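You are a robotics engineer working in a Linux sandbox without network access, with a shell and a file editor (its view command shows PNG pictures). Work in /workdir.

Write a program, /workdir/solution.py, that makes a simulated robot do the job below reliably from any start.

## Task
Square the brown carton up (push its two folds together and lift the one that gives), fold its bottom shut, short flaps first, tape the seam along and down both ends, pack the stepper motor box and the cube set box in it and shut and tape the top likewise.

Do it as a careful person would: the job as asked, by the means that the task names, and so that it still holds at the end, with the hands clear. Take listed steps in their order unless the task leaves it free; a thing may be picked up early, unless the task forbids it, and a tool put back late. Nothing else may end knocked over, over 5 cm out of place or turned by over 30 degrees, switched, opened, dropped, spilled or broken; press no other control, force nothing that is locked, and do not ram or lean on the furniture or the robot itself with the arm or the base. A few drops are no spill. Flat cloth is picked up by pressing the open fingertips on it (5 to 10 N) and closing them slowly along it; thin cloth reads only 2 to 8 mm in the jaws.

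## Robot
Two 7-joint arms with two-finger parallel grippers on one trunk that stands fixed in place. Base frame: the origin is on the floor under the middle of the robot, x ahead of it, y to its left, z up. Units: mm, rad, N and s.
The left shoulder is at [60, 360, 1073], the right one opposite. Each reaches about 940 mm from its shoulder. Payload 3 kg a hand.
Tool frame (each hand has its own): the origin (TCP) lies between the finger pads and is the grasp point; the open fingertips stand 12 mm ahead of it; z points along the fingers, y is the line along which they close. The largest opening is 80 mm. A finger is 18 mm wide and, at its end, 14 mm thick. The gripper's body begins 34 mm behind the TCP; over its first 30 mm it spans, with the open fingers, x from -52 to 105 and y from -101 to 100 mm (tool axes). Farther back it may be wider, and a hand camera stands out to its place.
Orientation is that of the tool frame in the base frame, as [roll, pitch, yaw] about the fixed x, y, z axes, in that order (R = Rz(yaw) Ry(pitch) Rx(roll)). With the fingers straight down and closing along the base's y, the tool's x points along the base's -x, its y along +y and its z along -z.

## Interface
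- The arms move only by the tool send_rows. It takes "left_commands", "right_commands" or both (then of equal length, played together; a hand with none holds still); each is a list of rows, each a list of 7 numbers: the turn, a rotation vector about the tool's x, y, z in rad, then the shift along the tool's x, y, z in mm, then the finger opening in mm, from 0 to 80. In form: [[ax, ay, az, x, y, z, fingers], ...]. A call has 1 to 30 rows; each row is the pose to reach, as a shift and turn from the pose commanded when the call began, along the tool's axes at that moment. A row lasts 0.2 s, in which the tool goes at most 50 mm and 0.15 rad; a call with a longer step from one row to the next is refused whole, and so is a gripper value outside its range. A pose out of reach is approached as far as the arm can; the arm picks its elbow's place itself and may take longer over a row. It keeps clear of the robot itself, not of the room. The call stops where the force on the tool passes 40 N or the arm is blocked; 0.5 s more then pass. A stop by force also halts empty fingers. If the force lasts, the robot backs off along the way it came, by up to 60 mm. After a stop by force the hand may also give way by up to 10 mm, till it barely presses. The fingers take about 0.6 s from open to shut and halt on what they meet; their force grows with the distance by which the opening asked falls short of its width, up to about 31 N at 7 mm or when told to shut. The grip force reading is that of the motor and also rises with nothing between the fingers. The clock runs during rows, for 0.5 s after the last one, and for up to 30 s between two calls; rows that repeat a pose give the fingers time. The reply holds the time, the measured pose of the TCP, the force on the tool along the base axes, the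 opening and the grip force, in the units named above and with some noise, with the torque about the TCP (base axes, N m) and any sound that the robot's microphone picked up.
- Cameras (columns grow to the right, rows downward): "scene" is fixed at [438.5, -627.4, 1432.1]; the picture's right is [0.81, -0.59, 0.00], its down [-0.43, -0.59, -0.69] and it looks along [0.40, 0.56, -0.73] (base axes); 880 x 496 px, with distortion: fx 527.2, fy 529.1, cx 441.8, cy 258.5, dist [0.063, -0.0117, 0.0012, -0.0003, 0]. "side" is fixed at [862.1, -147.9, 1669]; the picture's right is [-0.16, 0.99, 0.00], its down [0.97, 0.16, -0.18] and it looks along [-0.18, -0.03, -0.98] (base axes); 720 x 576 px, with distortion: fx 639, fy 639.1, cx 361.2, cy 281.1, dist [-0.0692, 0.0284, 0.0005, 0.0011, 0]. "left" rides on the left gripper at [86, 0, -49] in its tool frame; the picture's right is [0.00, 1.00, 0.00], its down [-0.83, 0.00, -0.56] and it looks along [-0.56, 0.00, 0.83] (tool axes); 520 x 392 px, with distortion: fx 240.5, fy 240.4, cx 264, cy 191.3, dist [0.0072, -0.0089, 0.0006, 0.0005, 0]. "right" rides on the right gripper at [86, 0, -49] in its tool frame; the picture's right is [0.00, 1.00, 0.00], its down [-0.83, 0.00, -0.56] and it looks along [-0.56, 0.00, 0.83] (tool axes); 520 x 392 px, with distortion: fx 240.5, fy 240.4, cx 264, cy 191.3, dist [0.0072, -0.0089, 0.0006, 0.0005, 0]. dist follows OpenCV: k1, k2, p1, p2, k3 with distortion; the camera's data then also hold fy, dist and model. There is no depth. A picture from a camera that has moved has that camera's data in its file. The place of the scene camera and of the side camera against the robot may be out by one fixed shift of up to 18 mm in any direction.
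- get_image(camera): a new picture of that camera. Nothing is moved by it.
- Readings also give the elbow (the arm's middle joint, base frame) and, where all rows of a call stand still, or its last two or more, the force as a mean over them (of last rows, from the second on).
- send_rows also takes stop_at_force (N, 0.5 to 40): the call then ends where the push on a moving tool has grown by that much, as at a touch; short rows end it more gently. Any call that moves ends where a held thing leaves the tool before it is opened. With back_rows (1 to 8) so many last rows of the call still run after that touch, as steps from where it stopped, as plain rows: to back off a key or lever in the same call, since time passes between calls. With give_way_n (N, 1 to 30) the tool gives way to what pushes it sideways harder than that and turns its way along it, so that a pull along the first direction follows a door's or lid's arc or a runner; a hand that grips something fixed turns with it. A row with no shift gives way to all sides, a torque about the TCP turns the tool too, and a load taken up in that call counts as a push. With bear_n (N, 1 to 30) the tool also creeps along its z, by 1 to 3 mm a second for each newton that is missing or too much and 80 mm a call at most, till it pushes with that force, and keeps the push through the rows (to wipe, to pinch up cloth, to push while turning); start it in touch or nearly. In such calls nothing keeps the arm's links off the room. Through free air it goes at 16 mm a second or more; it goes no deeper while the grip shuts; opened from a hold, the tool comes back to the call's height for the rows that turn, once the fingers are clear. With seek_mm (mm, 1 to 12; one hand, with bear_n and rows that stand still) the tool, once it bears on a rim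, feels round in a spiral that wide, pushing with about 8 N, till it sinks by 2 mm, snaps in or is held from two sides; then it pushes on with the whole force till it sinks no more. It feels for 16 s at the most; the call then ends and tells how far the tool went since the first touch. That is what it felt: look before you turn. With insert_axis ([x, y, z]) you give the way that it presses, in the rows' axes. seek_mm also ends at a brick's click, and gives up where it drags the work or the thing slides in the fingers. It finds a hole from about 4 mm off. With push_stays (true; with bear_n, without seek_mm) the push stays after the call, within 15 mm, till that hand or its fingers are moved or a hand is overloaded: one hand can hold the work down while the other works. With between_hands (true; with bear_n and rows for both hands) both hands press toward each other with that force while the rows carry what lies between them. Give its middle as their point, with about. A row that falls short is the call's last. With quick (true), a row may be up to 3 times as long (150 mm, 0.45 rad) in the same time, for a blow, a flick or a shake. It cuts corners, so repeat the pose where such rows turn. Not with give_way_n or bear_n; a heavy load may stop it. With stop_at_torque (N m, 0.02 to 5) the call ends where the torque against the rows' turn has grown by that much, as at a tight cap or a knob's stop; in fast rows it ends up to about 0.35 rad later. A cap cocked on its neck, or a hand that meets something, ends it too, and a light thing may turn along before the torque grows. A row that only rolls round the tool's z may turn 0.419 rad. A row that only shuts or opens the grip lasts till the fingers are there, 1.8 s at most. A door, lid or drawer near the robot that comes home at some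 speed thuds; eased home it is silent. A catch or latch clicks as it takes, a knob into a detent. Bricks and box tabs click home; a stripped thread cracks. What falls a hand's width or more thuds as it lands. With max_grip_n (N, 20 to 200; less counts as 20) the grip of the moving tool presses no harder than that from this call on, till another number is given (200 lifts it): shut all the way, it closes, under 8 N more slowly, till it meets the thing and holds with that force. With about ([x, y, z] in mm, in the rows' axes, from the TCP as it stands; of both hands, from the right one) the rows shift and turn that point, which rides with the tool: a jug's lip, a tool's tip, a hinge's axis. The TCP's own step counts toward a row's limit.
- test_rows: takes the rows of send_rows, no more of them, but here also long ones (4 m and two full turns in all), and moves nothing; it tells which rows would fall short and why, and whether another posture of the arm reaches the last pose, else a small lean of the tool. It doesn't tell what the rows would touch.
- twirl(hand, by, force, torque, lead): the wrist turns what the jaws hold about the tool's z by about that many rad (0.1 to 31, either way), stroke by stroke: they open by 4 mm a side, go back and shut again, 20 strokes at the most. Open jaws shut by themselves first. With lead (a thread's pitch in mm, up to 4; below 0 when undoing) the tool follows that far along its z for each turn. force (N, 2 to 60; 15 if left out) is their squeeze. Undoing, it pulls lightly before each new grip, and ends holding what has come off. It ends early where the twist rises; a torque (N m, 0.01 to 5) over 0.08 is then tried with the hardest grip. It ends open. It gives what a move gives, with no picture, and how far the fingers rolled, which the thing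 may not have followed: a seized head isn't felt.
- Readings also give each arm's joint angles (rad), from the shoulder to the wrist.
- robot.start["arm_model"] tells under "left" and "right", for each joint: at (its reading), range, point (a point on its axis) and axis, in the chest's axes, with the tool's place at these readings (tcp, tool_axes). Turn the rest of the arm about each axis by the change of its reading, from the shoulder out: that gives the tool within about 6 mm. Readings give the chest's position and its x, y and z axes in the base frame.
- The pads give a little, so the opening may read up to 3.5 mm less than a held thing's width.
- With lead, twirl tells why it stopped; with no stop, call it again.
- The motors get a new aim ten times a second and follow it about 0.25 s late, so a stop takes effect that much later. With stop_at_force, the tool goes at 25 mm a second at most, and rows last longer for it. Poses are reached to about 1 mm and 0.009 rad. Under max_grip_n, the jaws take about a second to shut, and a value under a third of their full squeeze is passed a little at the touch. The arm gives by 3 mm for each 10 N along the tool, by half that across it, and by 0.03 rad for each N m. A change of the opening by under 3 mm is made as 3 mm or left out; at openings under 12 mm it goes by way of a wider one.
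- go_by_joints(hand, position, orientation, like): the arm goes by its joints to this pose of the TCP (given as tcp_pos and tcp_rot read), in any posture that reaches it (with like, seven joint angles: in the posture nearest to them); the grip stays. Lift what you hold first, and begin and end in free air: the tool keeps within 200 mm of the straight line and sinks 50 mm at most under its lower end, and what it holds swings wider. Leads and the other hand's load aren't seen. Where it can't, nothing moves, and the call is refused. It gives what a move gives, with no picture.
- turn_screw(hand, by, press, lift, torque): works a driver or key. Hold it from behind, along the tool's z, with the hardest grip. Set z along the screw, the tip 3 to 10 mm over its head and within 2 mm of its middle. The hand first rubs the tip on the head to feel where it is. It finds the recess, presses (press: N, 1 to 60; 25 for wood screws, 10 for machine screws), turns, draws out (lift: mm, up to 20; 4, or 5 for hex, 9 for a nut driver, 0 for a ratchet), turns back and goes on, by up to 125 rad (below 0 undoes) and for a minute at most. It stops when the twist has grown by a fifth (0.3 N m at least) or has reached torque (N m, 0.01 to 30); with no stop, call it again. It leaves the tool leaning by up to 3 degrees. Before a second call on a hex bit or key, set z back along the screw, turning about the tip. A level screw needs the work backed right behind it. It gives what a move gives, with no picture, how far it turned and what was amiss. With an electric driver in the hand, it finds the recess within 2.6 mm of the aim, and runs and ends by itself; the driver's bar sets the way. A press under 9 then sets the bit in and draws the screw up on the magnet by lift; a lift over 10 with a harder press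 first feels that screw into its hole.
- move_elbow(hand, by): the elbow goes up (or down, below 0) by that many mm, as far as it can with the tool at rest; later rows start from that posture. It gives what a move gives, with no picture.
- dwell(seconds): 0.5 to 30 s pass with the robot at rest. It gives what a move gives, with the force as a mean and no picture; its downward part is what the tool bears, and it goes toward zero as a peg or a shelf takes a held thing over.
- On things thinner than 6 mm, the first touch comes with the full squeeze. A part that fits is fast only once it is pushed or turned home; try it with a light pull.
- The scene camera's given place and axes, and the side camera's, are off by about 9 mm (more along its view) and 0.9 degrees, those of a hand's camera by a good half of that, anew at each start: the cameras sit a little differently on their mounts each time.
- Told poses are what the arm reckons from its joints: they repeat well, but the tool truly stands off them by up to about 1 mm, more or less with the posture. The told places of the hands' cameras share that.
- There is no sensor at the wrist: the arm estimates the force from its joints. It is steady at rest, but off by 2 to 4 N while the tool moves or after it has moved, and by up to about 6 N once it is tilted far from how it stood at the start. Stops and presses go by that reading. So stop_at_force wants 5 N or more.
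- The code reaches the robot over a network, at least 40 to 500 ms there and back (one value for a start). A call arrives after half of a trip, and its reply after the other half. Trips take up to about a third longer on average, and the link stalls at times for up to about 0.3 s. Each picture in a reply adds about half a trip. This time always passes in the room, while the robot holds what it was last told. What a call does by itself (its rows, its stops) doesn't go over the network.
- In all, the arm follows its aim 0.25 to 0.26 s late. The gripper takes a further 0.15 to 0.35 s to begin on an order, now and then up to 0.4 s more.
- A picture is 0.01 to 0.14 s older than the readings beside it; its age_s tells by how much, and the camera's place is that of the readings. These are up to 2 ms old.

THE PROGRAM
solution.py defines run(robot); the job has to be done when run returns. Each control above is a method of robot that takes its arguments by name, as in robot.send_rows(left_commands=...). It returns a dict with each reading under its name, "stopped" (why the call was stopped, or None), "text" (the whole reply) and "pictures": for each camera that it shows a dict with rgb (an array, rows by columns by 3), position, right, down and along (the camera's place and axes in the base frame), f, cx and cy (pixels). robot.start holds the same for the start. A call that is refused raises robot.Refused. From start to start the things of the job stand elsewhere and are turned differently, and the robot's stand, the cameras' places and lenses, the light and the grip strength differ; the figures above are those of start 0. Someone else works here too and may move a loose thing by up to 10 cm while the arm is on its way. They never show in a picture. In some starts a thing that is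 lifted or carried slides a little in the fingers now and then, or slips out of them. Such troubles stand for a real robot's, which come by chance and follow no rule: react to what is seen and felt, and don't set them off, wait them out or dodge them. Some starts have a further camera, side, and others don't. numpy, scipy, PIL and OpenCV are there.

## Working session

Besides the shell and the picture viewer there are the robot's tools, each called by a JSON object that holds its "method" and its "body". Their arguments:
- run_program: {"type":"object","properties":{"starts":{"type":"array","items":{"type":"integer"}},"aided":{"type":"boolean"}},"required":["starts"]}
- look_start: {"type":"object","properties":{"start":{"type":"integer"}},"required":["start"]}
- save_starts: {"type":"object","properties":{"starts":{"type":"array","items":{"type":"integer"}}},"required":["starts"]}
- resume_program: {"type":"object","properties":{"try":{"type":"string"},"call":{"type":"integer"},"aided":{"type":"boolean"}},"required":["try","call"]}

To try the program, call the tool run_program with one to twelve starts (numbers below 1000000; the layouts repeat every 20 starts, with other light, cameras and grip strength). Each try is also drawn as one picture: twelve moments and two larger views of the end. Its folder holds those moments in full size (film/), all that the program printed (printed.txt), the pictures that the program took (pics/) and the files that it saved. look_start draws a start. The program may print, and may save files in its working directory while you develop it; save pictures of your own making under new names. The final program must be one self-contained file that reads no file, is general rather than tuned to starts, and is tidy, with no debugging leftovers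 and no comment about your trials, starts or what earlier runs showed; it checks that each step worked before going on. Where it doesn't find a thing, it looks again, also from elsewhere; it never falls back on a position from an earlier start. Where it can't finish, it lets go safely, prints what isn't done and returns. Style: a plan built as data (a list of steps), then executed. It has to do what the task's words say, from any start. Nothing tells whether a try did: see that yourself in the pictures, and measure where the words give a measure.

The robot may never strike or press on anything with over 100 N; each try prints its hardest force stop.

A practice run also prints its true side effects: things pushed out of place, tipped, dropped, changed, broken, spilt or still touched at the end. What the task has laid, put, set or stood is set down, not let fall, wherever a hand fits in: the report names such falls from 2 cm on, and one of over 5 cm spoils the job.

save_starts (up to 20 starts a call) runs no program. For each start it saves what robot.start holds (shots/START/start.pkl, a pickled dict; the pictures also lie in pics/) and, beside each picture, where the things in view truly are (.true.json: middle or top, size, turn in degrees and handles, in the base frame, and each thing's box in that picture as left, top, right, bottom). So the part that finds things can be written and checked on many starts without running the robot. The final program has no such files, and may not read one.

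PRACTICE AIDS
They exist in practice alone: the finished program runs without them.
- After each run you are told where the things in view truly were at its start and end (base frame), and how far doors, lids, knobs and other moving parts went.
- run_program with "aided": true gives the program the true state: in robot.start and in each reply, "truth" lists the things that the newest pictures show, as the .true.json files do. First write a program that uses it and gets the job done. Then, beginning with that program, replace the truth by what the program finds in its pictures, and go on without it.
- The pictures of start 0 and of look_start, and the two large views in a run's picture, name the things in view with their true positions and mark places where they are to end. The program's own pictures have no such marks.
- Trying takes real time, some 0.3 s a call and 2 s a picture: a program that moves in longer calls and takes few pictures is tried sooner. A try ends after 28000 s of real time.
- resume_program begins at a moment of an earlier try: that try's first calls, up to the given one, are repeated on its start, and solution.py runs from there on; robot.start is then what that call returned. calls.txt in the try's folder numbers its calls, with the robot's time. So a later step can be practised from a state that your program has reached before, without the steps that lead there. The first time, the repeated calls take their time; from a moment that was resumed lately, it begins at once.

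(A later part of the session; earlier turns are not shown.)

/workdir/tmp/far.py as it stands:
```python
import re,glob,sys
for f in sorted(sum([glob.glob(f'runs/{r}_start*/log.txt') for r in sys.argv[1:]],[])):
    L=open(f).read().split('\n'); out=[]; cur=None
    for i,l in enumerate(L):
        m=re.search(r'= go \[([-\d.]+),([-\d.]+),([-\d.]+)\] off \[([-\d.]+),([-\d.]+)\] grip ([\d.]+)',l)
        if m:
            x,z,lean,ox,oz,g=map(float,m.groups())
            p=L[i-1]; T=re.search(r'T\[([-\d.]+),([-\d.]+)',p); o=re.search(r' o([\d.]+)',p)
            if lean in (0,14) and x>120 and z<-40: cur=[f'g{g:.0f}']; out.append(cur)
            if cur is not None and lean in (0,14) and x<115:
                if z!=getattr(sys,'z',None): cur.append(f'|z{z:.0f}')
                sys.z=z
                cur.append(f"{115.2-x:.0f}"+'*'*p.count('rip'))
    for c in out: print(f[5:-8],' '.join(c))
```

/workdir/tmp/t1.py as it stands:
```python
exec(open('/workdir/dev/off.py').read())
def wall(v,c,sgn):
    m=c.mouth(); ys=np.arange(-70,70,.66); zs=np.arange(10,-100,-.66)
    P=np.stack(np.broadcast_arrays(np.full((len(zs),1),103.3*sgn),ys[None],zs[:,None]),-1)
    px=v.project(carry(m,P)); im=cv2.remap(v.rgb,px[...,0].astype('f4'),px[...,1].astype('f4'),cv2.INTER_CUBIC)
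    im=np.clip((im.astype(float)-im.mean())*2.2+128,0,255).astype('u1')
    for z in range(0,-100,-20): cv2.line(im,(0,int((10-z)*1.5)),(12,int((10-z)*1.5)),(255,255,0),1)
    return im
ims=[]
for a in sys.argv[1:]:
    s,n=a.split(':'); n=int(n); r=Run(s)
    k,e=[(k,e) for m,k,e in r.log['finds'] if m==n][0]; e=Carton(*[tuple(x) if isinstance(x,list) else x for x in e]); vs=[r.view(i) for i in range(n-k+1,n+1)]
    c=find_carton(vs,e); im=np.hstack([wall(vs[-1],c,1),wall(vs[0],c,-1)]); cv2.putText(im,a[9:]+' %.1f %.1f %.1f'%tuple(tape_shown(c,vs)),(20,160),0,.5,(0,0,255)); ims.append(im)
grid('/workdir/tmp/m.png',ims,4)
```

{"method": "resume_program", "body": {"try": "059_start70", "call": 185, "aided": true}}

```text
start 70: the program ran to its end; ended at 562 s after 95 calls; force stops 0; side effects: none; picture: runs/062_start70/film.png
truly, at the start (base frame, mm): brown carton middle [744.0, -113.0, 742.0], turned -119.0 degrees; stepper motor box middle [759.0, 201.0, 765.0], turned 37.0 degrees; brown carton inside top [710.0, -93.0, 813.0], turned -119.0 degrees; cube set box middle [782.0, 96.0, 755.0], turned 37.0 degrees; brown carton back bottom flap middle [605.0, -195.0, 751.0], turned to 0.0 degrees (shut 90.0, open 0.0); brown carton right bottom flap middle [594.0, -223.0, 744.0], turned to -0.0 degrees (shut 90.0, open 0.0); brown carton back wall middle [676.0, -235.0, 751.0], turned to 178.0 degrees (shut 90.0, open 0.0); brown carton right wall middle [661.0, -261.0, 744.0], turned to 2.0 degrees (shut 90.0, open 0.0); brown carton front bottom flap middle [673.0, -73.0, 742.0], turned to 0.0 degrees (shut 90.0, open 0.0); brown carton left bottom flap middle [692.0, -49.0, 748.0], turned to 0.0 degrees (shut 90.0, open 0.0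); brown carton back top flap middle [747.0, -274.0, 751.0], turned to 0.0 degrees (shut 90.0, open 0.0); brown carton right top flap middle [729.0, -299.0, 744.0], turned to -0.0 degrees (shut 90.0, open 0.0); brown carton left wall middle [759.0, -86.0, 748.0], turned to 2.0 degrees (shut 90.0, open 0.0); brown carton front top flap middle [815.0, -152.0, 742.0], turned to 0.0 degrees (shut 90.0, open 0.0); brown carton left top flap middle [827.0, -124.0, 748.0], turned to 0.0 degrees (shut 90.0, open 0.0)
truly, at the end (base frame, mm): brown carton middle [701.0, 1.0, 856.0], turned 170.0 degrees; stepper motor box middle [596.0, 298.0, 765.0], turned 0.0 degrees; brown carton inside top [688.0, -70.0, 896.0], turned 170.0 degrees; cube set box middle [793.0, 297.0, 755.0], turned 0.0 degrees; brown carton back wall middle [670.0, -139.0, 856.0], turned to 92.5 degrees (shut 90.0, open 0.0); brown carton back bottom flap middle [676.0, -104.0, 902.0], turned to 90.3 degrees (shut 90.0, open 0.0); brown carton right bottom flap middle [620.0, -59.0, 895.0], turned to 95.3 degrees (shut 90.0, open 0.0); brown carton right wall middle [585.0, -52.0, 856.0], turned to 87.5 degrees (shut 90.0, open 0.0); brown carton back top flap middle [670.0, -139.0, 775.0], turned to 0.6 degrees (shut 90.0, open 0.0); brown carton front bottom flap middle [695.0, -34.0, 902.0], turned to 90.5 degrees (shut 90.0, open 0.0); brown carton left bottom flap middle [751.0, -79.0, 895.0], turned to 94.5 degrees (shut 90.0, open 0.0); brown carton right top flap middle [585.0, -52.0, 779.0], turned to 0.0 degrees (shut 90.0, open 0.0)
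truly, parts that move: brown carton back bottom flap turns from 90 (shut) to 0 (open) degrees: 0 at the start, 0 to 90.5 on the way, 90.3 at the end; brown carton right bottom flap turns from 90 (shut) to 0 (open) degrees: -0 at the start, -0 to 95.4 on the way, 95.3 at the end; brown carton back wall turns from 90 (shut) to 0 (open) degrees: 178 at the start, 91.9 to 178 on the way, 92.5 at the end; brown carton right wall turns from 90 (shut) to 0 (open) degrees: 2 at the start, 2 to 88.1 on the way, 87.5 at the end; brown carton front bottom flap turns from 90 (shut) to 0 (open) degrees: 0 at the start, 0 to 90.5 on the way, 90.5 at the end; brown carton left bottom flap turns from 90 (shut) to 0 (open) degrees: 0 at the start, 0 to 94.6 on the way, 94.5 at the end; brown carton back top flap turns from 90 (shut) to 0 (open) degrees: 0 at the start, 0 to 1.3 on the way, 0.6 at the end; brown carton right top flap turns from 90 (shut) to 0 (open) degrees: -0 at the start, -0 to -0 on the way, 0 at the end
```

```bash
cd /workdir && python tmp/far.py 062; grep -h "= tape_shown\|PRINT\|held_handle" runs/062_start70/log.txt | cut -c1-130; grep "= go \[" -B1 runs/062_start70/log.txt | cut -c1-220 | sed 's/l\[[^r]*r\[/r[/; s/go press run_tape tape//' | paste - - | head -22; grep -h held_handle runs/060_start70/log.txt | head -6
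```

```text
062_start70 g22 |z-50 4 8 10 12 14 16 17 9 |z-40 17* 9 |z-31 17* 9 |z-18 17 9 |z-3 17* |z22 18
#210 = held_handle T[0,0,0.9] y0.0 z-10.9 0.0s
#213 = held_handle T[0,0,0.3] y0.0 z-15.5 0.0s
#215 = held_handle T[0,0,-0.1] y0.0 z-15.4 0.0s
#234 = held_handle T[0,0,0] y0.0 z-15.4 0.0s
#243 = held_handle T[0,0,0.6] y0.0 z-15.2 0.0s
#255 = held_handle T[0,0,0.4] y0.0 z-14.9 0.0s
#258 = held_handle T[0,0,0] y0.0 z-19.3 0.0s
#277 = tape_shown (1.00 1.00 1.00) 0.0s
#216 432s   r[842,-100,1038] e[-0.1,0.1,-0.7] F[-1,1,-0] o22.1 T[-0.27,-0.07,-0.17] 	#216 = go [126.2,-50,0] off [-0.2,-0.7] grip 22.1
#217 434s   r[831,-98,1039] e[0.3,-0.6,0.4] F[-1,0,-2] o22.1 T[-0.04,-0.19,-0.26] 	#217 = go [115.2,-50,0] off [0.5,0.3] grip 21.7
#218 435s   r[828,-97,1038] e[0.9,-0.5,-0.4] F[-0,0,-2] o22.1 T[-0.16,-0.6,-0.42] 	#218 = go [111.2,-50,0] off [3.9,-0.9] grip 21.9
#219 437s   r[824,-97,1039] e[1.4,-1,0.3] F[1,1,-1] o22.1 T[-0.24,-0.79,-0.35] 	#219 = go [107.2,-50,0] off [6,-0.5] grip 21.9
#220 438s   r[822,-96,1039] e[1.6,-0.7,0.5] F[-0,0,-1] o22.1 T[-0.26,-0.9,-0.39] 	#220 = go [104.9,-50,0] off [6.2,-0.3] grip 21.9
#221 439s   r[820,-97,1039] e[1.4,-1.5,-0] F[-0,-0,-1] o22.3 T[-0.19,-0.89,-0.36] 	#221 = go [102.9,-50,0] off [6.5,-0.8] grip 21.9
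#222 440s   r[819,-96,1039] e[1.5,-1.1,0.1] F[-0,-1,-1] o22.6 T[-0.17,-0.87,-0.39] 	#222 = go [101.3,-50,0] off [6.5,-0.7] grip 22.0
#223 442s   r[817,-96,1039] e[1.6,-1,0.1] F[1,0,-2] o22.8 T[-0.17,-0.89,-0.33] 	#223 = go [99.6,-50,0] off [6.6,-0.7] grip 22.1
#224 443s   r[815,-95,1040] e[1.3,-0.8,0.9] F[2,-0,-2] o22.8 T[-0.19,-0.89,-0.32] 	#224 = go [98.1,-50,0] off [6.3,0.1] grip 21.7
#225 444s   r[822,-96,1039] e[0.3,0.3,0.3] F[-2,1,-3] o22.6 T[-0.41,-0.36,-0.31] 	#225 = go [106.1,-50,0] off [1.7,0] grip 22.2
#226 446s   r[816,-95,1049] e[1.4,-0.5,0.5] F[1,-0,-3] o22.8 T[-0.3,-1,-0.41] heard: rip 	#226 = go [98.1,-40,0] off [6.2,-0.3] grip 21.9
#227 448s   r[822,-96,1048] e[0.2,0.1,-0.8] F[-1,-0,-3] o22.6 T[-0.25,-0.33,-0.18] 	#227 = go [106.1,-40,0] off [1.5,-1] grip 22.5
#228 449s   r[816,-95,1058] e[1.5,-0.6,0.2] F[2,-0,-3] o22.8 T[-0.15,-1.03,-0.42] heard: rip 	#228 = go [98.1,-31,0] off [6.1,-0.6] grip 22.1
#229 451s   r[822,-96,1058] e[-0.1,-0.1,-0.2] F[-1,-0,-2] o22.8 T[-0.3,-0.44,-0.29] 	#229 = go [106.1,-31,0] off [1.2,-0.4] grip 21.8
#230 453s   r[816,-95,1071] e[1.7,-0.9,0.6] F[2,-0,-3] o22.8 T[-0.26,-1.09,-0.35] 	#230 = go [98.1,-18,0] off [6.6,-0.2] grip 21.9
#231 454s   r[822,-96,1071] e[0.5,-0.6,-0] F[-1,1,-2] o22.6 T[-0.42,-0.55,-0.24] 	#231 = go [106.1,-18,0] off [1.9,-0.2] grip 21.8
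#232 456s   r[816,-95,1086] e[1.4,-1,-0] F[3,-1,-4] o22.8 T[-0.23,-0.95,-0.07] heard: rip 	#232 = go [98.1,-3,0] off [6.3,-0.8] grip 22.0
#233 459s  go run_tape tape r[813,-94,1110] e[-0.1,0.1,-0.3] F[-1,2,-2] o22.1 T[-0.09,-0.23,-0.15] 	#233 = go [96.7,22,0] off [-0.1,-0.3] grip 22.0
--	#235 461s   r[795,-91,1116] e[-0,0.2,-0.1] F[-2,0,-1] o22.1 
#235 = go [95.2,24.6,5] off [-0.3,-0] grip 22.0	#236 463s   r[795,-91,1107] e[0.3,-0.3,2.7] F[-1,0,4] o22.1 heard: rip 
#236 = go [95.2,13.6,5] off [0.3,2.7] grip 21.6	#237 468s  go run_tape tape r[695,-72,1108] e[0.2,-0.5,2.6] F[-1,1,6] o22.1 T[-0.04,-0.29,-0.1] heard: rip, rip, rip 
#237 = go [10,13.6,10] off [1.7,2.6] grip 22.1	--
#210 = held_handle T[0,0,0.3] y0.0 z-11.3 0.0s
#213 = held_handle T[0,0,-0] y0.0 z-17.5 0.0s
#215 = held_handle T[0,0,-0.1] y0.0 z-18.0 0.0s
#233 = held_handle T[0,0,0] y0.0 z-17.1 0.0s
#242 = held_handle T[0,0,0.2] y0.0 z-16.7 0.0s
#256 = held_handle T[0,0,-0.1] y0.0 z-16.9 0.0s
```

```bash
cd /workdir; python b.py; diff fin/j_tape.py fin_v6/j_tape.py
```

```text
112,113d111
<             if depth > 13:      # weak jaws are pried open; they press hardest while that goes on, so push anew
<                 self.go(self.aims[-1] - 8 * way)
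126c124
<     far = END - min(roller.press((-1, 0), 8, *[(END, z, 0) for z in (-TAIL, -40, -31, -18, -3)]), 8.5)
---
>     far = END - min(roller.press((-1, 0), 8, *[(END, z, 0) for z in (-TAIL, -26, -3)]), 8.5)
```

{"method": "run_program", "body": {"starts": [65,70,45,50,69,51], "aided": true}}

```text
start 65: the program ran to its end; ended at 1021 s after 505 calls; force stops 0; side effects: none; picture: runs/063_start65/film.png
truly, at the start (base frame, mm): brown carton middle [723.0, -179.0, 742.0], turned -98.0 degrees; stepper motor box middle [770.0, -10.0, 765.0], turned 113.0 degrees; brown carton inside top [683.0, -174.0, 813.0], turned -98.0 degrees; cube set box middle [680.0, 98.0, 755.0], turned 0.0 degrees; brown carton back bottom flap middle [623.0, -307.0, 751.0], turned to 0.0 degrees (shut 90.0, open 0.0); brown carton back wall middle [704.0, -318.0, 751.0], turned to 178.0 degrees (shut 90.0, open 0.0); brown carton back top flap middle [785.0, -329.0, 751.0], turned to 0.0 degrees (shut 90.0, open 0.0); brown carton front bottom flap middle [642.0, -169.0, 742.0], turned to 0.0 degrees (shut 90.0, open 0.0); brown carton left bottom flap middle [650.0, -139.0, 748.0], turned to 0.0 degrees (shut 90.0, open 0.0); brown carton left wall middle [727.0, -150.0, 748.0], turned to 2.0 degrees (shut 90.0, open 0.0); brown carton front top flap middle [803.0, -190.0, 742.0], turned to 0.0 degrees (shut 90.0, open 0.0); brown carton left top flap middle [803.0, -160.0, 748.0], turned to 0.0 degrees (shut 90.0, open 0.0)
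truly, at the end (base frame, mm): brown carton middle [696.0, 1.0, 787.0], turned -10.0 degrees; stepper motor box middle [648.0, -67.0, 772.0], turned -10.0 degrees; brown carton inside top [683.0, -70.0, 748.0], turned -10.0 degrees; cube set box middle [722.0, -84.0, 762.0], turned -11.0 degrees; brown carton back top flap middle [682.0, -106.0, 833.0], turned to 90.0 degrees (shut 90.0, open 0.0); brown carton back wall middle [676.0, -141.0, 787.0], turned to 92.3 degrees (shut 90.0, open 0.0); brown carton left top flap middle [621.0, -57.0, 829.0], turned to 90.0 degrees (shut 90.0, open 0.0); brown carton left wall middle [586.0, -52.0, 787.0], turned to 87.7 degrees (shut 90.0, open 0.0); brown carton right top flap middle [751.0, -83.0, 829.0], turned to 90.0 degrees (shut 90.0, open 0.0)
truly, parts that move: brown carton back bottom flap turns from 90 (shut) to 0 (open) degrees: 0 at the start, -49.9 to 90.5 on the way, 90 at the end; brown carton back wall turns from 90 (shut) to 0 (open) degrees: 178 at the start, 45 to 178 on the way, 92.3 at the end; brown carton back top flap turns from 90 (shut) to 0 (open) degrees: 0 at the start, -69.1 to 91.4 on the way, 90 at the end; brown carton front bottom flap turns from 90 (shut) to 0 (open) degrees: 0 at the start, -52.2 to 90.4 on the way, 90 at the end; brown carton left bottom flap turns from 90 (shut) to 0 (open) degrees: 0 at the start, 0 to 153.6 on the way, 89.7 at the end; brown carton left wall turns from 90 (shut) to 0 (open) degrees: 2 at the start, 2 to 135 on the way, 87.7 at the end; brown carton front top flap turns from 90 (shut) to 0 (open) degrees: 0 at the start, -62.5 to 90.3 on the way, 90.3 at the end; brown carton left top flap turns from 90 (shut) to 0 (open) degrees: 0 at the start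, 0 to 113.6 on the way, 90 at the end
#505 The carton is packed, shut and taped.

start 70: the program ran to its end; ended at 1195 s after 576 calls; force stops 0; side effects: none; picture: runs/063_start70/film.png
truly, at the start (base frame, mm): brown carton middle [744.0, -113.0, 742.0], turned -119.0 degrees; stepper motor box middle [759.0, 201.0, 765.0], turned 37.0 degrees; brown carton inside top [710.0, -93.0, 813.0], turned -119.0 degrees; cube set box middle [782.0, 96.0, 755.0], turned 37.0 degrees; brown carton back bottom flap middle [605.0, -195.0, 751.0], turned to 0.0 degrees (shut 90.0, open 0.0); brown carton right bottom flap middle [594.0, -223.0, 744.0], turned to -0.0 degrees (shut 90.0, open 0.0); brown carton back wall middle [676.0, -235.0, 751.0], turned to 178.0 degrees (shut 90.0, open 0.0); brown carton right wall middle [661.0, -261.0, 744.0], turned to 2.0 degrees (shut 90.0, open 0.0); brown carton front bottom flap middle [673.0, -73.0, 742.0], turned to 0.0 degrees (shut 90.0, open 0.0); brown carton left bottom flap middle [692.0, -49.0, 748.0], turned to 0.0 degrees (shut 90.0, open 0.0); brown carton back top flap middle [747.0, -274.0, 751.0], turned to 0.0 degrees (shut 90.0, open 0.0); brown carton right top flap middle [729.0, -299.0, 744.0], turned to -0.0 degrees (shut 90.0, open 0.0); brown carton left wall middle [759.0, -86.0, 748.0], turned to 2.0 degrees (shut 90.0, open 0.0); brown carton front top flap middle [815.0, -152.0, 742.0], turned to 0.0 degrees (shut 90.0, open 0.0); brown carton left top flap middle [827.0, -124.0, 748.0], turned to 0.0 degrees (shut 90.0, open 0.0)
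truly, at the end (base frame, mm): brown carton middle [696.0, 2.0, 787.0], turned -10.0 degrees; stepper motor box middle [649.0, -67.0, 772.0], turned -11.0 degrees; brown carton inside top [683.0, -69.0, 748.0], turned -10.0 degrees; cube set box middle [724.0, -84.0, 762.0], turned -9.0 degrees; brown carton back top flap middle [683.0, -106.0, 833.0], turned to 90.1 degrees (shut 90.0, open 0.0); brown carton back wall middle [676.0, -141.0, 787.0], turned to 92.4 degrees (shut 90.0, open 0.0); brown carton left top flap middle [621.0, -56.0, 829.0], turned to 89.9 degrees (shut 90.0, open 0.0); brown carton left wall middle [586.0, -52.0, 787.0], turned to 87.6 degrees (shut 90.0, open 0.0)
truly, parts that move: brown carton back bottom flap turns from 90 (shut) to 0 (open) degrees: 0 at the start, -53.3 to 90.5 on the way, 90 at the end; brown carton right bottom flap turns from 90 (shut) to 0 (open) degrees: -0 at the start, -0 to 157.8 on the way, 89.7 at the end; brown carton back wall turns from 90 (shut) to 0 (open) degrees: 178 at the start, 45 to 178 on the way, 92.4 at the end; brown carton right wall turns from 90 (shut) to 0 (open) degrees: 2 at the start, 2 to 135 on the way, 87.6 at the end; brown carton front bottom flap turns from 90 (shut) to 0 (open) degrees: 0 at the start, -52.2 to 90.5 on the way, 90 at the end; brown carton left bottom flap turns from 90 (shut) to 0 (open) degrees: 0 at the start, 0 to 154.4 on the way, 89.7 at the end; brown carton back top flap turns from 90 (shut) to 0 (open) degrees: 0 at the start, -71.5 to 91.3 on the way, 90.1 at the end; brown carton right top flap turns from 90 (shut) to 0 (open) degrees: -0 at the start, -0 to 124.8 on the way, 89.9 at the end
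#230 Trouble (putting the gun down): stopped in row 30 (right hand): the held thing left the tool.
#454 Trouble (tape the top): the tape gun has slid in the jaws.
#576 The carton is packed, shut and taped.

start 45: the program ran to its end; ended at 1080 s after 521 calls; force stops 0; side effects: none; picture: runs/063_start45/film.png
truly, at the start (base frame, mm): brown carton middle [723.0, -180.0, 742.0], turned -98.0 degrees; stepper motor box middle [770.0, -10.0, 765.0], turned 113.0 degrees; brown carton inside top [683.0, -174.0, 813.0], turned -98.0 degrees; cube set box middle [680.0, 98.0, 755.0], turned 0.0 degrees; brown carton back bottom flap middle [623.0, -307.0, 751.0], turned to 0.0 degrees (shut 90.0, open 0.0); brown carton right bottom flap middle [623.0, -338.0, 744.0], turned to -0.0 degrees (shut 90.0, open 0.0); brown carton back wall middle [704.0, -318.0, 751.0], turned to 178.0 degrees (shut 90.0, open 0.0); brown carton right wall middle [700.0, -348.0, 744.0], turned to 2.0 degrees (shut 90.0, open 0.0); brown carton front bottom flap middle [642.0, -169.0, 742.0], turned to 0.0 degrees (shut 90.0, open 0.0); brown carton left bottom flap middle [650.0, -140.0, 748.0], turned to 0.0 degrees (shut 90.0, open 0.0); brown carton right top flap middle [777.0, -359.0, 744.0], turned to -0.0 degrees (shut 90.0, open 0.0); brown carton left wall middle [727.0, -150.0, 748.0], turned to 2.0 degrees (shut 90.0, open 0.0); brown carton back top flap middle [784.0, -329.0, 751.0], turned to 0.0 degrees (shut 90.0, open 0.0)
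truly, at the end (base frame, mm): brown carton middle [695.0, 1.0, 787.0], turned -10.0 degrees; stepper motor box middle [648.0, -69.0, 772.0], turned -11.0 degrees; brown carton inside top [683.0, -70.0, 748.0], turned -10.0 degrees; cube set box middle [725.0, -84.0, 762.0], turned -10.0 degrees; brown carton back top flap middle [682.0, -106.0, 833.0], turned to 90.1 degrees (shut 90.0, open 0.0); brown carton back wall middle [675.0, -141.0, 787.0], turned to 92.4 degrees (shut 90.0, open 0.0); brown carton left top flap middle [620.0, -57.0, 829.0], turned to 89.9 degrees (shut 90.0, open 0.0); brown carton left wall middle [585.0, -52.0, 787.0], turned to 87.6 degrees (shut 90.0, open 0.0); brown carton right top flap middle [750.0, -83.0, 829.0], turned to 89.9 degrees (shut 90.0, open 0.0)
truly, parts that move: brown carton back bottom flap turns from 90 (shut) to 0 (open) degrees: 0 at the start, -51.9 to 90.5 on the way, 90 at the end; brown carton right bottom flap turns from 90 (shut) to 0 (open) degrees: -0 at the start, -0 to 157.4 on the way, 89.7 at the end; brown carton back wall turns from 90 (shut) to 0 (open) degrees: 178 at the start, 45 to 178 on the way, 92.4 at the end; brown carton right wall turns from 90 (shut) to 0 (open) degrees: 2 at the start, 2 to 135 on the way, 87.6 at the end; brown carton front bottom flap turns from 90 (shut) to 0 (open) degrees: 0 at the start, -48.5 to 90.4 on the way, 90 at the end; brown carton left bottom flap turns from 90 (shut) to 0 (open) degrees: 0 at the start, 0 to 153.6 on the way, 89.7 at the end; brown carton right top flap turns from 90 (shut) to 0 (open) degrees: -0 at the start, -0 to 123.7 on the way, 89.9 at the end; brown carton left wall turns from 90 (shut) to 0 (open) degrees: 2 at the start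, 2 to 135 on the way, 87.6 at the end
#53 Trouble (move the boxes out of the way): the stepper motor box is not where it was.
#521 The carton is packed, shut and taped.

start 50: the program ran to its end; ended at 1017 s after 503 calls; force stops 0; side effects: none; picture: runs/063_start50/film.png
truly, at the start (base frame, mm): brown carton middle [744.0, -113.0, 742.0], turned -119.0 degrees; stepper motor box middle [759.0, 201.0, 765.0], turned 37.0 degrees; brown carton inside top [710.0, -93.0, 813.0], turned -119.0 degrees; cube set box middle [782.0, 96.0, 755.0], turned 37.0 degrees; brown carton right bottom flap middle [594.0, -223.0, 744.0], turned to -0.0 degrees (shut 90.0, open 0.0); brown carton back bottom flap middle [605.0, -195.0, 751.0], turned to 0.0 degrees (shut 90.0, open 0.0); brown carton right wall middle [661.0, -261.0, 744.0], turned to 2.0 degrees (shut 90.0, open 0.0); brown carton back wall middle [676.0, -235.0, 751.0], turned to 178.0 degrees (shut 90.0, open 0.0); brown carton right top flap middle [729.0, -299.0, 744.0], turned to -0.0 degrees (shut 90.0, open 0.0); brown carton back top flap middle [747.0, -274.0, 751.0], turned to 0.0 degrees (shut 90.0, open 0.0); brown carton front bottom flap middle [673.0, -73.0, 742.0], turned to 0.0 degrees (shut 90.0, open 0.0); brown carton left bottom flap middle [692.0, -49.0, 748.0], turned to 0.0 degrees (shut 90.0, open 0.0); brown carton left wall middle [759.0, -86.0, 748.0], turned to 2.0 degrees (shut 90.0, open 0.0); brown carton front top flap middle [815.0, -152.0, 742.0], turned to 0.0 degrees (shut 90.0, open 0.0); brown carton left top flap middle [827.0, -124.0, 748.0], turned to 0.0 degrees (shut 90.0, open 0.0)
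truly, at the end (base frame, mm): brown carton middle [696.0, 1.0, 787.0], turned -10.0 degrees; stepper motor box middle [647.0, -68.0, 772.0], turned 170.0 degrees; brown carton inside top [683.0, -69.0, 748.0], turned -10.0 degrees; cube set box middle [726.0, -86.0, 762.0], turned -11.0 degrees; brown carton back top flap middle [682.0, -106.0, 833.0], turned to 90.1 degrees (shut 90.0, open 0.0); brown carton back wall middle [676.0, -141.0, 787.0], turned to 92.6 degrees (shut 90.0, open 0.0); brown carton left top flap middle [621.0, -56.0, 829.0], turned to 90.0 degrees (shut 90.0, open 0.0); brown carton left wall middle [586.0, -52.0, 787.0], turned to 87.4 degrees (shut 90.0, open 0.0); brown carton right top flap middle [751.0, -83.0, 829.0], turned to 90.0 degrees (shut 90.0, open 0.0)
truly, parts that move: brown carton right bottom flap turns from 90 (shut) to 0 (open) degrees: -0 at the start, -0 to 157.7 on the way, 89.7 at the end; brown carton back bottom flap turns from 90 (shut) to 0 (open) degrees: 0 at the start, -53 to 90.5 on the way, 90 at the end; brown carton right wall turns from 90 (shut) to 0 (open) degrees: 2 at the start, 2 to 135 on the way, 87.4 at the end; brown carton back wall turns from 90 (shut) to 0 (open) degrees: 178 at the start, 45 to 178 on the way, 92.6 at the end; brown carton right top flap turns from 90 (shut) to 0 (open) degrees: -0 at the start, -0 to 124.7 on the way, 90 at the end; brown carton back top flap turns from 90 (shut) to 0 (open) degrees: 0 at the start, -71.4 to 91.3 on the way, 90.1 at the end; brown carton front bottom flap turns from 90 (shut) to 0 (open) degrees: 0 at the start, -52.3 to 90.5 on the way, 90 at the end; brown carton left bottom flap turns from 90 (shut) to 0 (open) degrees: 0 at the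 start, 0 to 157.7 on the way, 89.7 at the end
#503 The carton is packed, shut and taped.

start 69: the program ran to its end; ended at 1142 s after 499 calls; force stops 0; side effects: none; picture: runs/063_start69/film.png
truly, at the start (base frame, mm): brown carton middle [685.0, -207.0, 742.0], turned -76.0 degrees; stepper motor box middle [628.0, -1.0, 765.0], turned 151.0 degrees; brown carton inside top [646.0, -216.0, 813.0], turned -76.0 degrees; cube set box middle [816.0, 277.0, 755.0], turned -24.0 degrees; brown carton back bottom flap middle [639.0, -362.0, 751.0], turned to 0.0 degrees (shut 90.0, open 0.0); brown carton front bottom flap middle [606.0, -226.0, 742.0], turned to 0.0 degrees (shut 90.0, open 0.0); brown carton left bottom flap middle [602.0, -196.0, 748.0], turned to 0.0 degrees (shut 90.0, open 0.0); brown carton back wall middle [718.0, -343.0, 751.0], turned to 178.0 degrees (shut 90.0, open 0.0); brown carton left wall middle [677.0, -177.0, 748.0], turned to 2.0 degrees (shut 90.0, open 0.0); brown carton back top flap middle [797.0, -323.0, 751.0], turned to 0.0 degrees (shut 90.0, open 0.0); brown carton front top flap middle [764.0, -187.0, 742.0], turned to 0.0 degrees (shut 90.0, open 0.0); brown carton left top flap middle [753.0, -159.0, 748.0], turned to 0.0 degrees (shut 90.0, open 0.0); red tape gun middle [809.0, -494.0, 769.0], turned 12.0 degrees
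truly, at the end (base frame, mm): brown carton middle [695.0, 1.0, 787.0], turned -10.0 degrees; stepper motor box middle [649.0, -66.0, 772.0], turned -11.0 degrees; brown carton inside top [682.0, -69.0, 748.0], turned -10.0 degrees; cube set box middle [723.0, -84.0, 762.0], turned -12.0 degrees; brown carton back top flap middle [682.0, -106.0, 833.0], turned to 90.1 degrees (shut 90.0, open 0.0); brown carton back wall middle [676.0, -141.0, 787.0], turned to 92.7 degrees (shut 90.0, open 0.0); brown carton left top flap middle [621.0, -57.0, 829.0], turned to 90.0 degrees (shut 90.0, open 0.0); brown carton left wall middle [585.0, -52.0, 787.0], turned to 87.3 degrees (shut 90.0, open 0.0); brown carton right top flap middle [750.0, -83.0, 829.0], turned to 90.0 degrees (shut 90.0, open 0.0)
truly, parts that move: brown carton back bottom flap turns from 90 (shut) to 0 (open) degrees: 0 at the start, -50.8 to 90.5 on the way, 90 at the end; brown carton front bottom flap turns from 90 (shut) to 0 (open) degrees: 0 at the start, -52.4 to 90.4 on the way, 90 at the end; brown carton left bottom flap turns from 90 (shut) to 0 (open) degrees: 0 at the start, 0 to 152.2 on the way, 89.7 at the end; brown carton back wall turns from 90 (shut) to 0 (open) degrees: 178 at the start, 45 to 178 on the way, 92.7 at the end; brown carton left wall turns from 90 (shut) to 0 (open) degrees: 2 at the start, 2 to 135 on the way, 87.3 at the end; brown carton back top flap turns from 90 (shut) to 0 (open) degrees: 0 at the start, -69.8 to 91.2 on the way, 90.1 at the end; brown carton front top flap turns from 90 (shut) to 0 (open) degrees: 0 at the start, -64.3 to 90.3 on the way, 90.3 at the end; brown carton left top flap turns from 90 (shut) to 0 (open) degrees: 0 at the start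, 0 to 115.6 on the way, 90 at the end
#499 The carton is packed, shut and taped.

start 51: the program ran to its end; ended at 1033 s after 499 calls; force stops 0; side effects: none; picture: runs/063_start51/film.png
truly, at the start (base frame, mm): brown carton middle [728.0, -37.0, 742.0], turned -101.0 degrees; stepper motor box middle [777.0, 125.0, 765.0], turned 148.0 degrees; brown carton inside top [689.0, -29.0, 813.0], turned -101.0 degrees; cube set box middle [738.0, 232.0, 755.0], turned -112.0 degrees; brown carton right bottom flap middle [619.0, -189.0, 744.0], turned to -0.0 degrees (shut 90.0, open 0.0); brown carton back bottom flap middle [621.0, -158.0, 751.0], turned to 0.0 degrees (shut 90.0, open 0.0); brown carton right wall middle [695.0, -204.0, 744.0], turned to 2.0 degrees (shut 90.0, open 0.0); brown carton back wall middle [701.0, -174.0, 751.0], turned to 178.0 degrees (shut 90.0, open 0.0); brown carton right top flap middle [771.0, -219.0, 744.0], turned to -0.0 degrees (shut 90.0, open 0.0); red tape gun middle [739.0, -426.0, 769.0], turned 11.0 degrees; brown carton back top flap middle [780.0, -190.0, 751.0], turned to 0.0 degrees (shut 90.0, open 0.0); brown carton front bottom flap middle [648.0, -21.0, 742.0], turned to 0.0 degrees (shut 90.0, open 0.0); brown carton left bottom flap middle [658.0, 8.0, 748.0], turned to 0.0 degrees (shut 90.0, open 0.0); brown carton left wall middle [734.0, -8.0, 748.0], turned to 2.0 degrees (shut 90.0, open 0.0); brown carton front top flap middle [808.0, -53.0, 742.0], turned to 0.0 degrees (shut 90.0, open 0.0); brown carton left top flap middle [810.0, -23.0, 748.0], turned to 0.0 degrees (shut 90.0, open 0.0)
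truly, at the end (base frame, mm): brown carton middle [697.0, 1.0, 787.0], turned -10.0 degrees; stepper motor box middle [650.0, -68.0, 772.0], turned 171.0 degrees; brown carton inside top [685.0, -69.0, 748.0], turned -10.0 degrees; cube set box middle [727.0, -82.0, 762.0], turned 170.0 degrees; brown carton back top flap middle [682.0, -106.0, 833.0], turned to 90.1 degrees (shut 90.0, open 0.0); brown carton back wall middle [676.0, -141.0, 787.0], turned to 91.8 degrees (shut 90.0, open 0.0); brown carton left top flap middle [622.0, -57.0, 829.0], turned to 90.0 degrees (shut 90.0, open 0.0); red tape gun middle [741.0, -428.0, 769.0], turned 11.0 degrees; brown carton left wall middle [586.0, -51.0, 787.0], turned to 88.2 degrees (shut 90.0, open 0.0)
truly, parts that move: brown carton right bottom flap turns from 90 (shut) to 0 (open) degrees: -0 at the start, -0 to 157.5 on the way, 89.7 at the end; brown carton back bottom flap turns from 90 (shut) to 0 (open) degrees: 0 at the start, -53 to 90.6 on the way, 90 at the end; brown carton right wall turns from 90 (shut) to 0 (open) degrees: 2 at the start, 2 to 135 on the way, 88.2 at the end; brown carton back wall turns from 90 (shut) to 0 (open) degrees: 178 at the start, 45 to 178 on the way, 91.8 at the end; brown carton right top flap turns from 90 (shut) to 0 (open) degrees: -0 at the start, -0 to 119.9 on the way, 90 at the end; brown carton back top flap turns from 90 (shut) to 0 (open) degrees: 0 at the start, -72.3 to 91.5 on the way, 90.1 at the end; brown carton front bottom flap turns from 90 (shut) to 0 (open) degrees: 0 at the start, -53.4 to 90.5 on the way, 90 at the end; brown carton left bottom flap turns from 90 (shut) to 0 (open) degrees: 0 at the start, 0 to 154.7 on the way, 89.7 at the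 end
#499 The carton is packed, shut and taped.
```

```bash
cd /workdir; python tmp/far.py 063; for s in 65 70 45 50 69 51; do echo $s $(grep -h "= tape_shown" runs/063_start$s/log.txt | sed 's/= tape_shown//; s/0.0s//' | tr '\n' ' '); done; grep -n "PRINT\|STEP\|= find_gun\|pic .*G\[" runs/060_start70/log.txt | sed -n '/#355/,/#570/p' | grep -v " pic " | cut -c1-150 | head -50
```

```text
063_start45 g23 |z-50 4 8 11 13 15 17 19 11 |z-40 19* 11 |z-31 19* 11 |z-18 19 11 |z-3 19* |z22 18
063_start45 g23 |z-50 4 8 12* 16 19 11 |z-40 19* 11 |z-31 19* 11 |z-18 19 11 |z-3 19* |z22 18
063_start50 g24 |z-50 4 8 11 15 17 9 |z-40 17* 9 |z-31 17* 9 |z-18 17 9 |z-3 17* |z22 18
063_start50 g24 |z-50 4 8* 10 11 12 14 16 18 10 |z-40 18* 10 |z-31 18* 10 |z-18 18 10 |z-3 18* |z22 18
063_start51 g31 |z-50 4 8 9 |z-40 9* 10 |z-31 10* 10 |z-18 10 |z-3 10* |z22 18
063_start51 g31 |z-50 4 8* |z-40 8* 9 |z-31 9* 10 |z-18 10 10 |z-3 10* 11 |z22 18
063_start65 g22 |z-50 4 8 10 13 15 18 10 |z-40 18* 10 |z-31 18* 10 |z-18 18 10 |z-3 18* |z22 18
063_start65 g22 |z-50 4 8* 11 14 17 20* 12 |z-40 20 12 |z-31 20* 12 |z-18 20 12 |z-3 20 |z22 18
063_start69 g36 |z-50 4 8 |z-40 8* 9 |z-31 9* 10 |z-18 10 |z-3 10* 10 |z22 18
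063_start69 g36 |z-50 4 7* |z-40 7* 8 |z-31 8* |z-18 8 |z-3 8* 9 |z22 18
063_start70 g22 |z-50 4 8 10 13 16 17 9 |z-40 17* 9 |z-31 17* 9 |z-18 17 9 |z-3 17* |z22 18*
063_start70 g22 |z-50 4 8 10* 12 14 16* 18 10 |z-40 18** 10 |z-31 18* 10 |z-18 18 10 |z-3 18* |z22 18
063_start70 g22 |z-50 4 8 9* 11 13 15 17 18 10 |z-40 18* 10 |z-31 18* 10 |z-18 18 10 |z-3 18* |z22 18
65 #269 (1.00 1.00 1.00) #502 (1.00 1.00 1.00)
70 #266 (1.00 1.00 1.00) #573 (1.00 1.00 1.00)
45 #285 (1.00 1.00 1.00) #518 (1.00 1.00 1.00)
50 #262 (1.00 1.00 1.00) #500 (1.00 1.00 1.00)
69 #265 (1.00 1.00 1.00) #496 (1.00 1.00 1.00)
51 #263 (1.00 1.00 1.00) #496 (1.00 1.00 1.00)
265:#355 PRINT Trouble (putting the gun down): stopped in row 3 (right hand): the held thing left the tool.
270:#359 STEP 10 leave the gun in its place
273:#362 = find_gun None 0.5s
276:#365 = find_gun None 0.5s
279:#368 = find_gun T[760.5,-258.6,792.3] y176.7 z23.6 3.9s
282:#371 = find_gun None 0.5s
286:#375 = find_gun None 0.5s
290:#379 = find_gun T[760.2,-262.9,791.1] y176.6 z22.4 4.3s
328:#418 = find_gun None 0.4s
332:#422 = find_gun None 0.5s
336:#426 = find_gun T[752.6,-305.3,790] y171.2 z22.2 3.4s
370:#461 = find_gun None 0.4s
374:#465 = find_gun None 0.5s
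378:#469 = find_gun T[752.6,-307.1,790.5] y172.0 z22.4 3.4s
416:#508 = find_gun None 0.4s
420:#512 = find_gun None 0.5s
424:#516 = find_gun T[714.9,-321.2,791.3] y144.4 z21.9 3.6s
437:#528 PRINT Trouble (leave the gun in its place): a pose is out of reach.
443:#533 STEP 10 leave the gun in its place
450:#540 = find_gun T[689,-450.8,768.5] y30.8 z0.0 0.4s
453:#543 = find_gun T[688.5,-451.7,768.5] y30.9 z0.0 0.4s
469:#559 = find_gun T[821.9,-550,768.5] y15.4 z0.0 0.4s
473:#562 STEP 11 check the bottom tape
484:#570 PRINT Trouble (check the bottom tape): the tape does not cover the seam and both ends.
```

```bash
cd /workdir && rm tmp/m.png; python tmp/t1.py 063_start65:269 063_start65:502 063_start70:266 063_start70:573 063_start45:285 063_start45:518 063_start50:262 063_start50:500 2>&1 | tail -3; grep "= go \[" -B1 runs/063_start65/log.txt | cut -c1-220 | sed 's/l\[[^r]*r\[/r[/; s/go press run_tape tape//' | grep -v "^--" | paste - - | awk -F'#' '$2+0>430' | head -22 | cut -c1-190
```

```text
#445 898s   r[842,-100,972] e[-0.4,-0,-0.1] F[-1,1,-5] o22.0 T[-0.1,-0.19,-0.22] 	#445 = go [126.2,-50,0] off [-1.1,0] grip 22.2
#446 899s   r[831,-97,972] e[0.2,0.4,0.4] F[1,1,-6] o22.0 T[-0.13,-0.31,-0.07] 	#446 = go [115.2,-50,0] off [0.7,0.3] grip 22.5
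#447 900s   r[828,-97,972] e[0.7,-0.2,0.2] F[4,1,-6] o22.0 T[-0.15,-0.73,0.04] 	#447 = go [111.2,-50,0] off [3.9,-0.3] grip 22.0
#448 902s   r[824,-96,972] e[0.5,-0.3,0.4] F[4,1,-6] o22.4 T[-0.2,-0.74,0] heard: rip 	#448 = go [107.6,-50,0] off [3.8,-0.1] grip 21.9
#449 903s   r[821,-96,972] e[0.7,-0.2,-0.1] F[4,1,-6] o22.6 T[-0.23,-0.84,0.09] 	#449 = go [103.9,-50,0] off [4.2,-0.7] grip 21.5
#450 904s   r[818,-95,972] e[1.2,-0.3,0.3] F[4,0,-6] o22.8 T[-0.18,-0.8,0.08] 	#450 = go [100.7,-50,0] off [4.9,-0.3] grip 21.4
#451 905s   r[815,-95,972] e[0.8,-0.6,0.1] F[4,0,-5] o23.2 T[-0.18,-0.82,0.15] 	#451 = go [98.3,-50,0] off [4.6,-0.5] grip 21.8
#452 906s   r[813,-94,972] e[0.7,-0.4,-0.2] F[4,0,-5] o23.4 T[-0.22,-0.8,0.11] heard: rip 	#452 = go [95.6,-50,0] off [4.3,-0.8] grip 21.8
#453 908s   r[820,-95,971] e[-0.1,0.4,-0.3] F[2,1,-6] o23.0 T[-0.33,-0.35,0.11] 	#453 = go [103.6,-50,0] off [0.7,-0.4] grip 22.2
#454 910s   r[813,-94,983] e[1,-0.2,1.5] F[3,-0,-7] o23.4 T[-0.09,-0.94,-0.03] 	#454 = go [95.6,-40,0] off [5,0.8] grip 22.1
#455 911s   r[820,-96,982] e[0.1,-0.2,-0.1] F[-0,-0,-6] o22.8 T[-0.3,-0.48,-0.1] 	#455 = go [103.6,-40,0] off [1.4,-0.3] grip 22.0
#456 913s   r[812,-95,991] e[0.4,-0.7,0.1] F[4,-1,-7] o23.4 T[-0.07,-0.81,0.06] heard: snap, rip 	#456 = go [95.6,-31,0] off [4,-0.5] grip 22.0
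#457 914s   r[820,-95,990] e[0.1,0.3,-0.3] F[1,0,-6] o22.8 T[-0.24,-0.54,-0.01] 	#457 = go [103.6,-31,0] off [0.9,-0.4] grip 21.7
#458 916s   r[813,-94,1005] e[0.8,0.2,1.2] F[3,0,-6] o23.4 T[-0.24,-0.82,-0.05] 	#458 = go [95.6,-18,0] off [4.6,0.6] grip 22.4
#459 917s   r[820,-95,1004] e[0.5,0.5,0] F[-0,-0,-6] o22.8 T[-0.32,-0.35,-0.1] 	#459 = go [103.6,-18,0] off [1.4,-0.2] grip 21.6
#460 919s   r[813,-95,1019] e[1,-0.8,0.6] F[4,0,-7] o23.4 T[-0.04,-0.85,0.02] 	#460 = go [95.6,-3,0] off [4.6,0] grip 21.7
#461 923s  go run_tape tape r[812,-94,1044] e[-0.6,0.4,-0.1] F[-0,0,-7] o22.0 T[-0.07,-0.16,-0.21] 	#461 = go [96.7,22,0] off [-1.5,0.1] grip 22.2
#463 924s   r[795,-91,1048] e[-0.1,-0.2,0] F[-0,1,-6] o22.0 	#463 = go [95.2,24.6,5] off [-0.3,0] grip 21.8
#464 926s   r[795,-91,1041] e[-0.4,0.2,3.5] F[-1,1,3] o22.0 T[-0.31,0.05,-0.08] heard: rip 	#464 = go [95.2,13.6,5] off [-0.7,3.5] grip 21.6
#465 931s  go run_tape tape r[696,-72,1041] e[0.3,-0.3,3.1] F[0,0,3] o22.0 T[-0.14,-0.33,-0.01] heard: rip, rip, rip 	#465 = go [10,13.6,10] off [1.9,3.1] grip 22.3
#469 946s  go run_tape tape r[564,-47,1043] e[-0.7,0.7,0.3] F[-1,-0,-5] o22.0 heard: rip, rip, rip 	#469 = go [-123.2,17.6,10] off [-0.8,0.3] grip 21.3
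#470 953s  go run_tape tape r[376,-13,888] e[-0.7,0.3,0] F[-0,1,-5] o22.0 T[-0.3,0.02,-0.2] 	#470 = go [-127.2,13.6,88] off [-1,-0.9] grip 21.7
```

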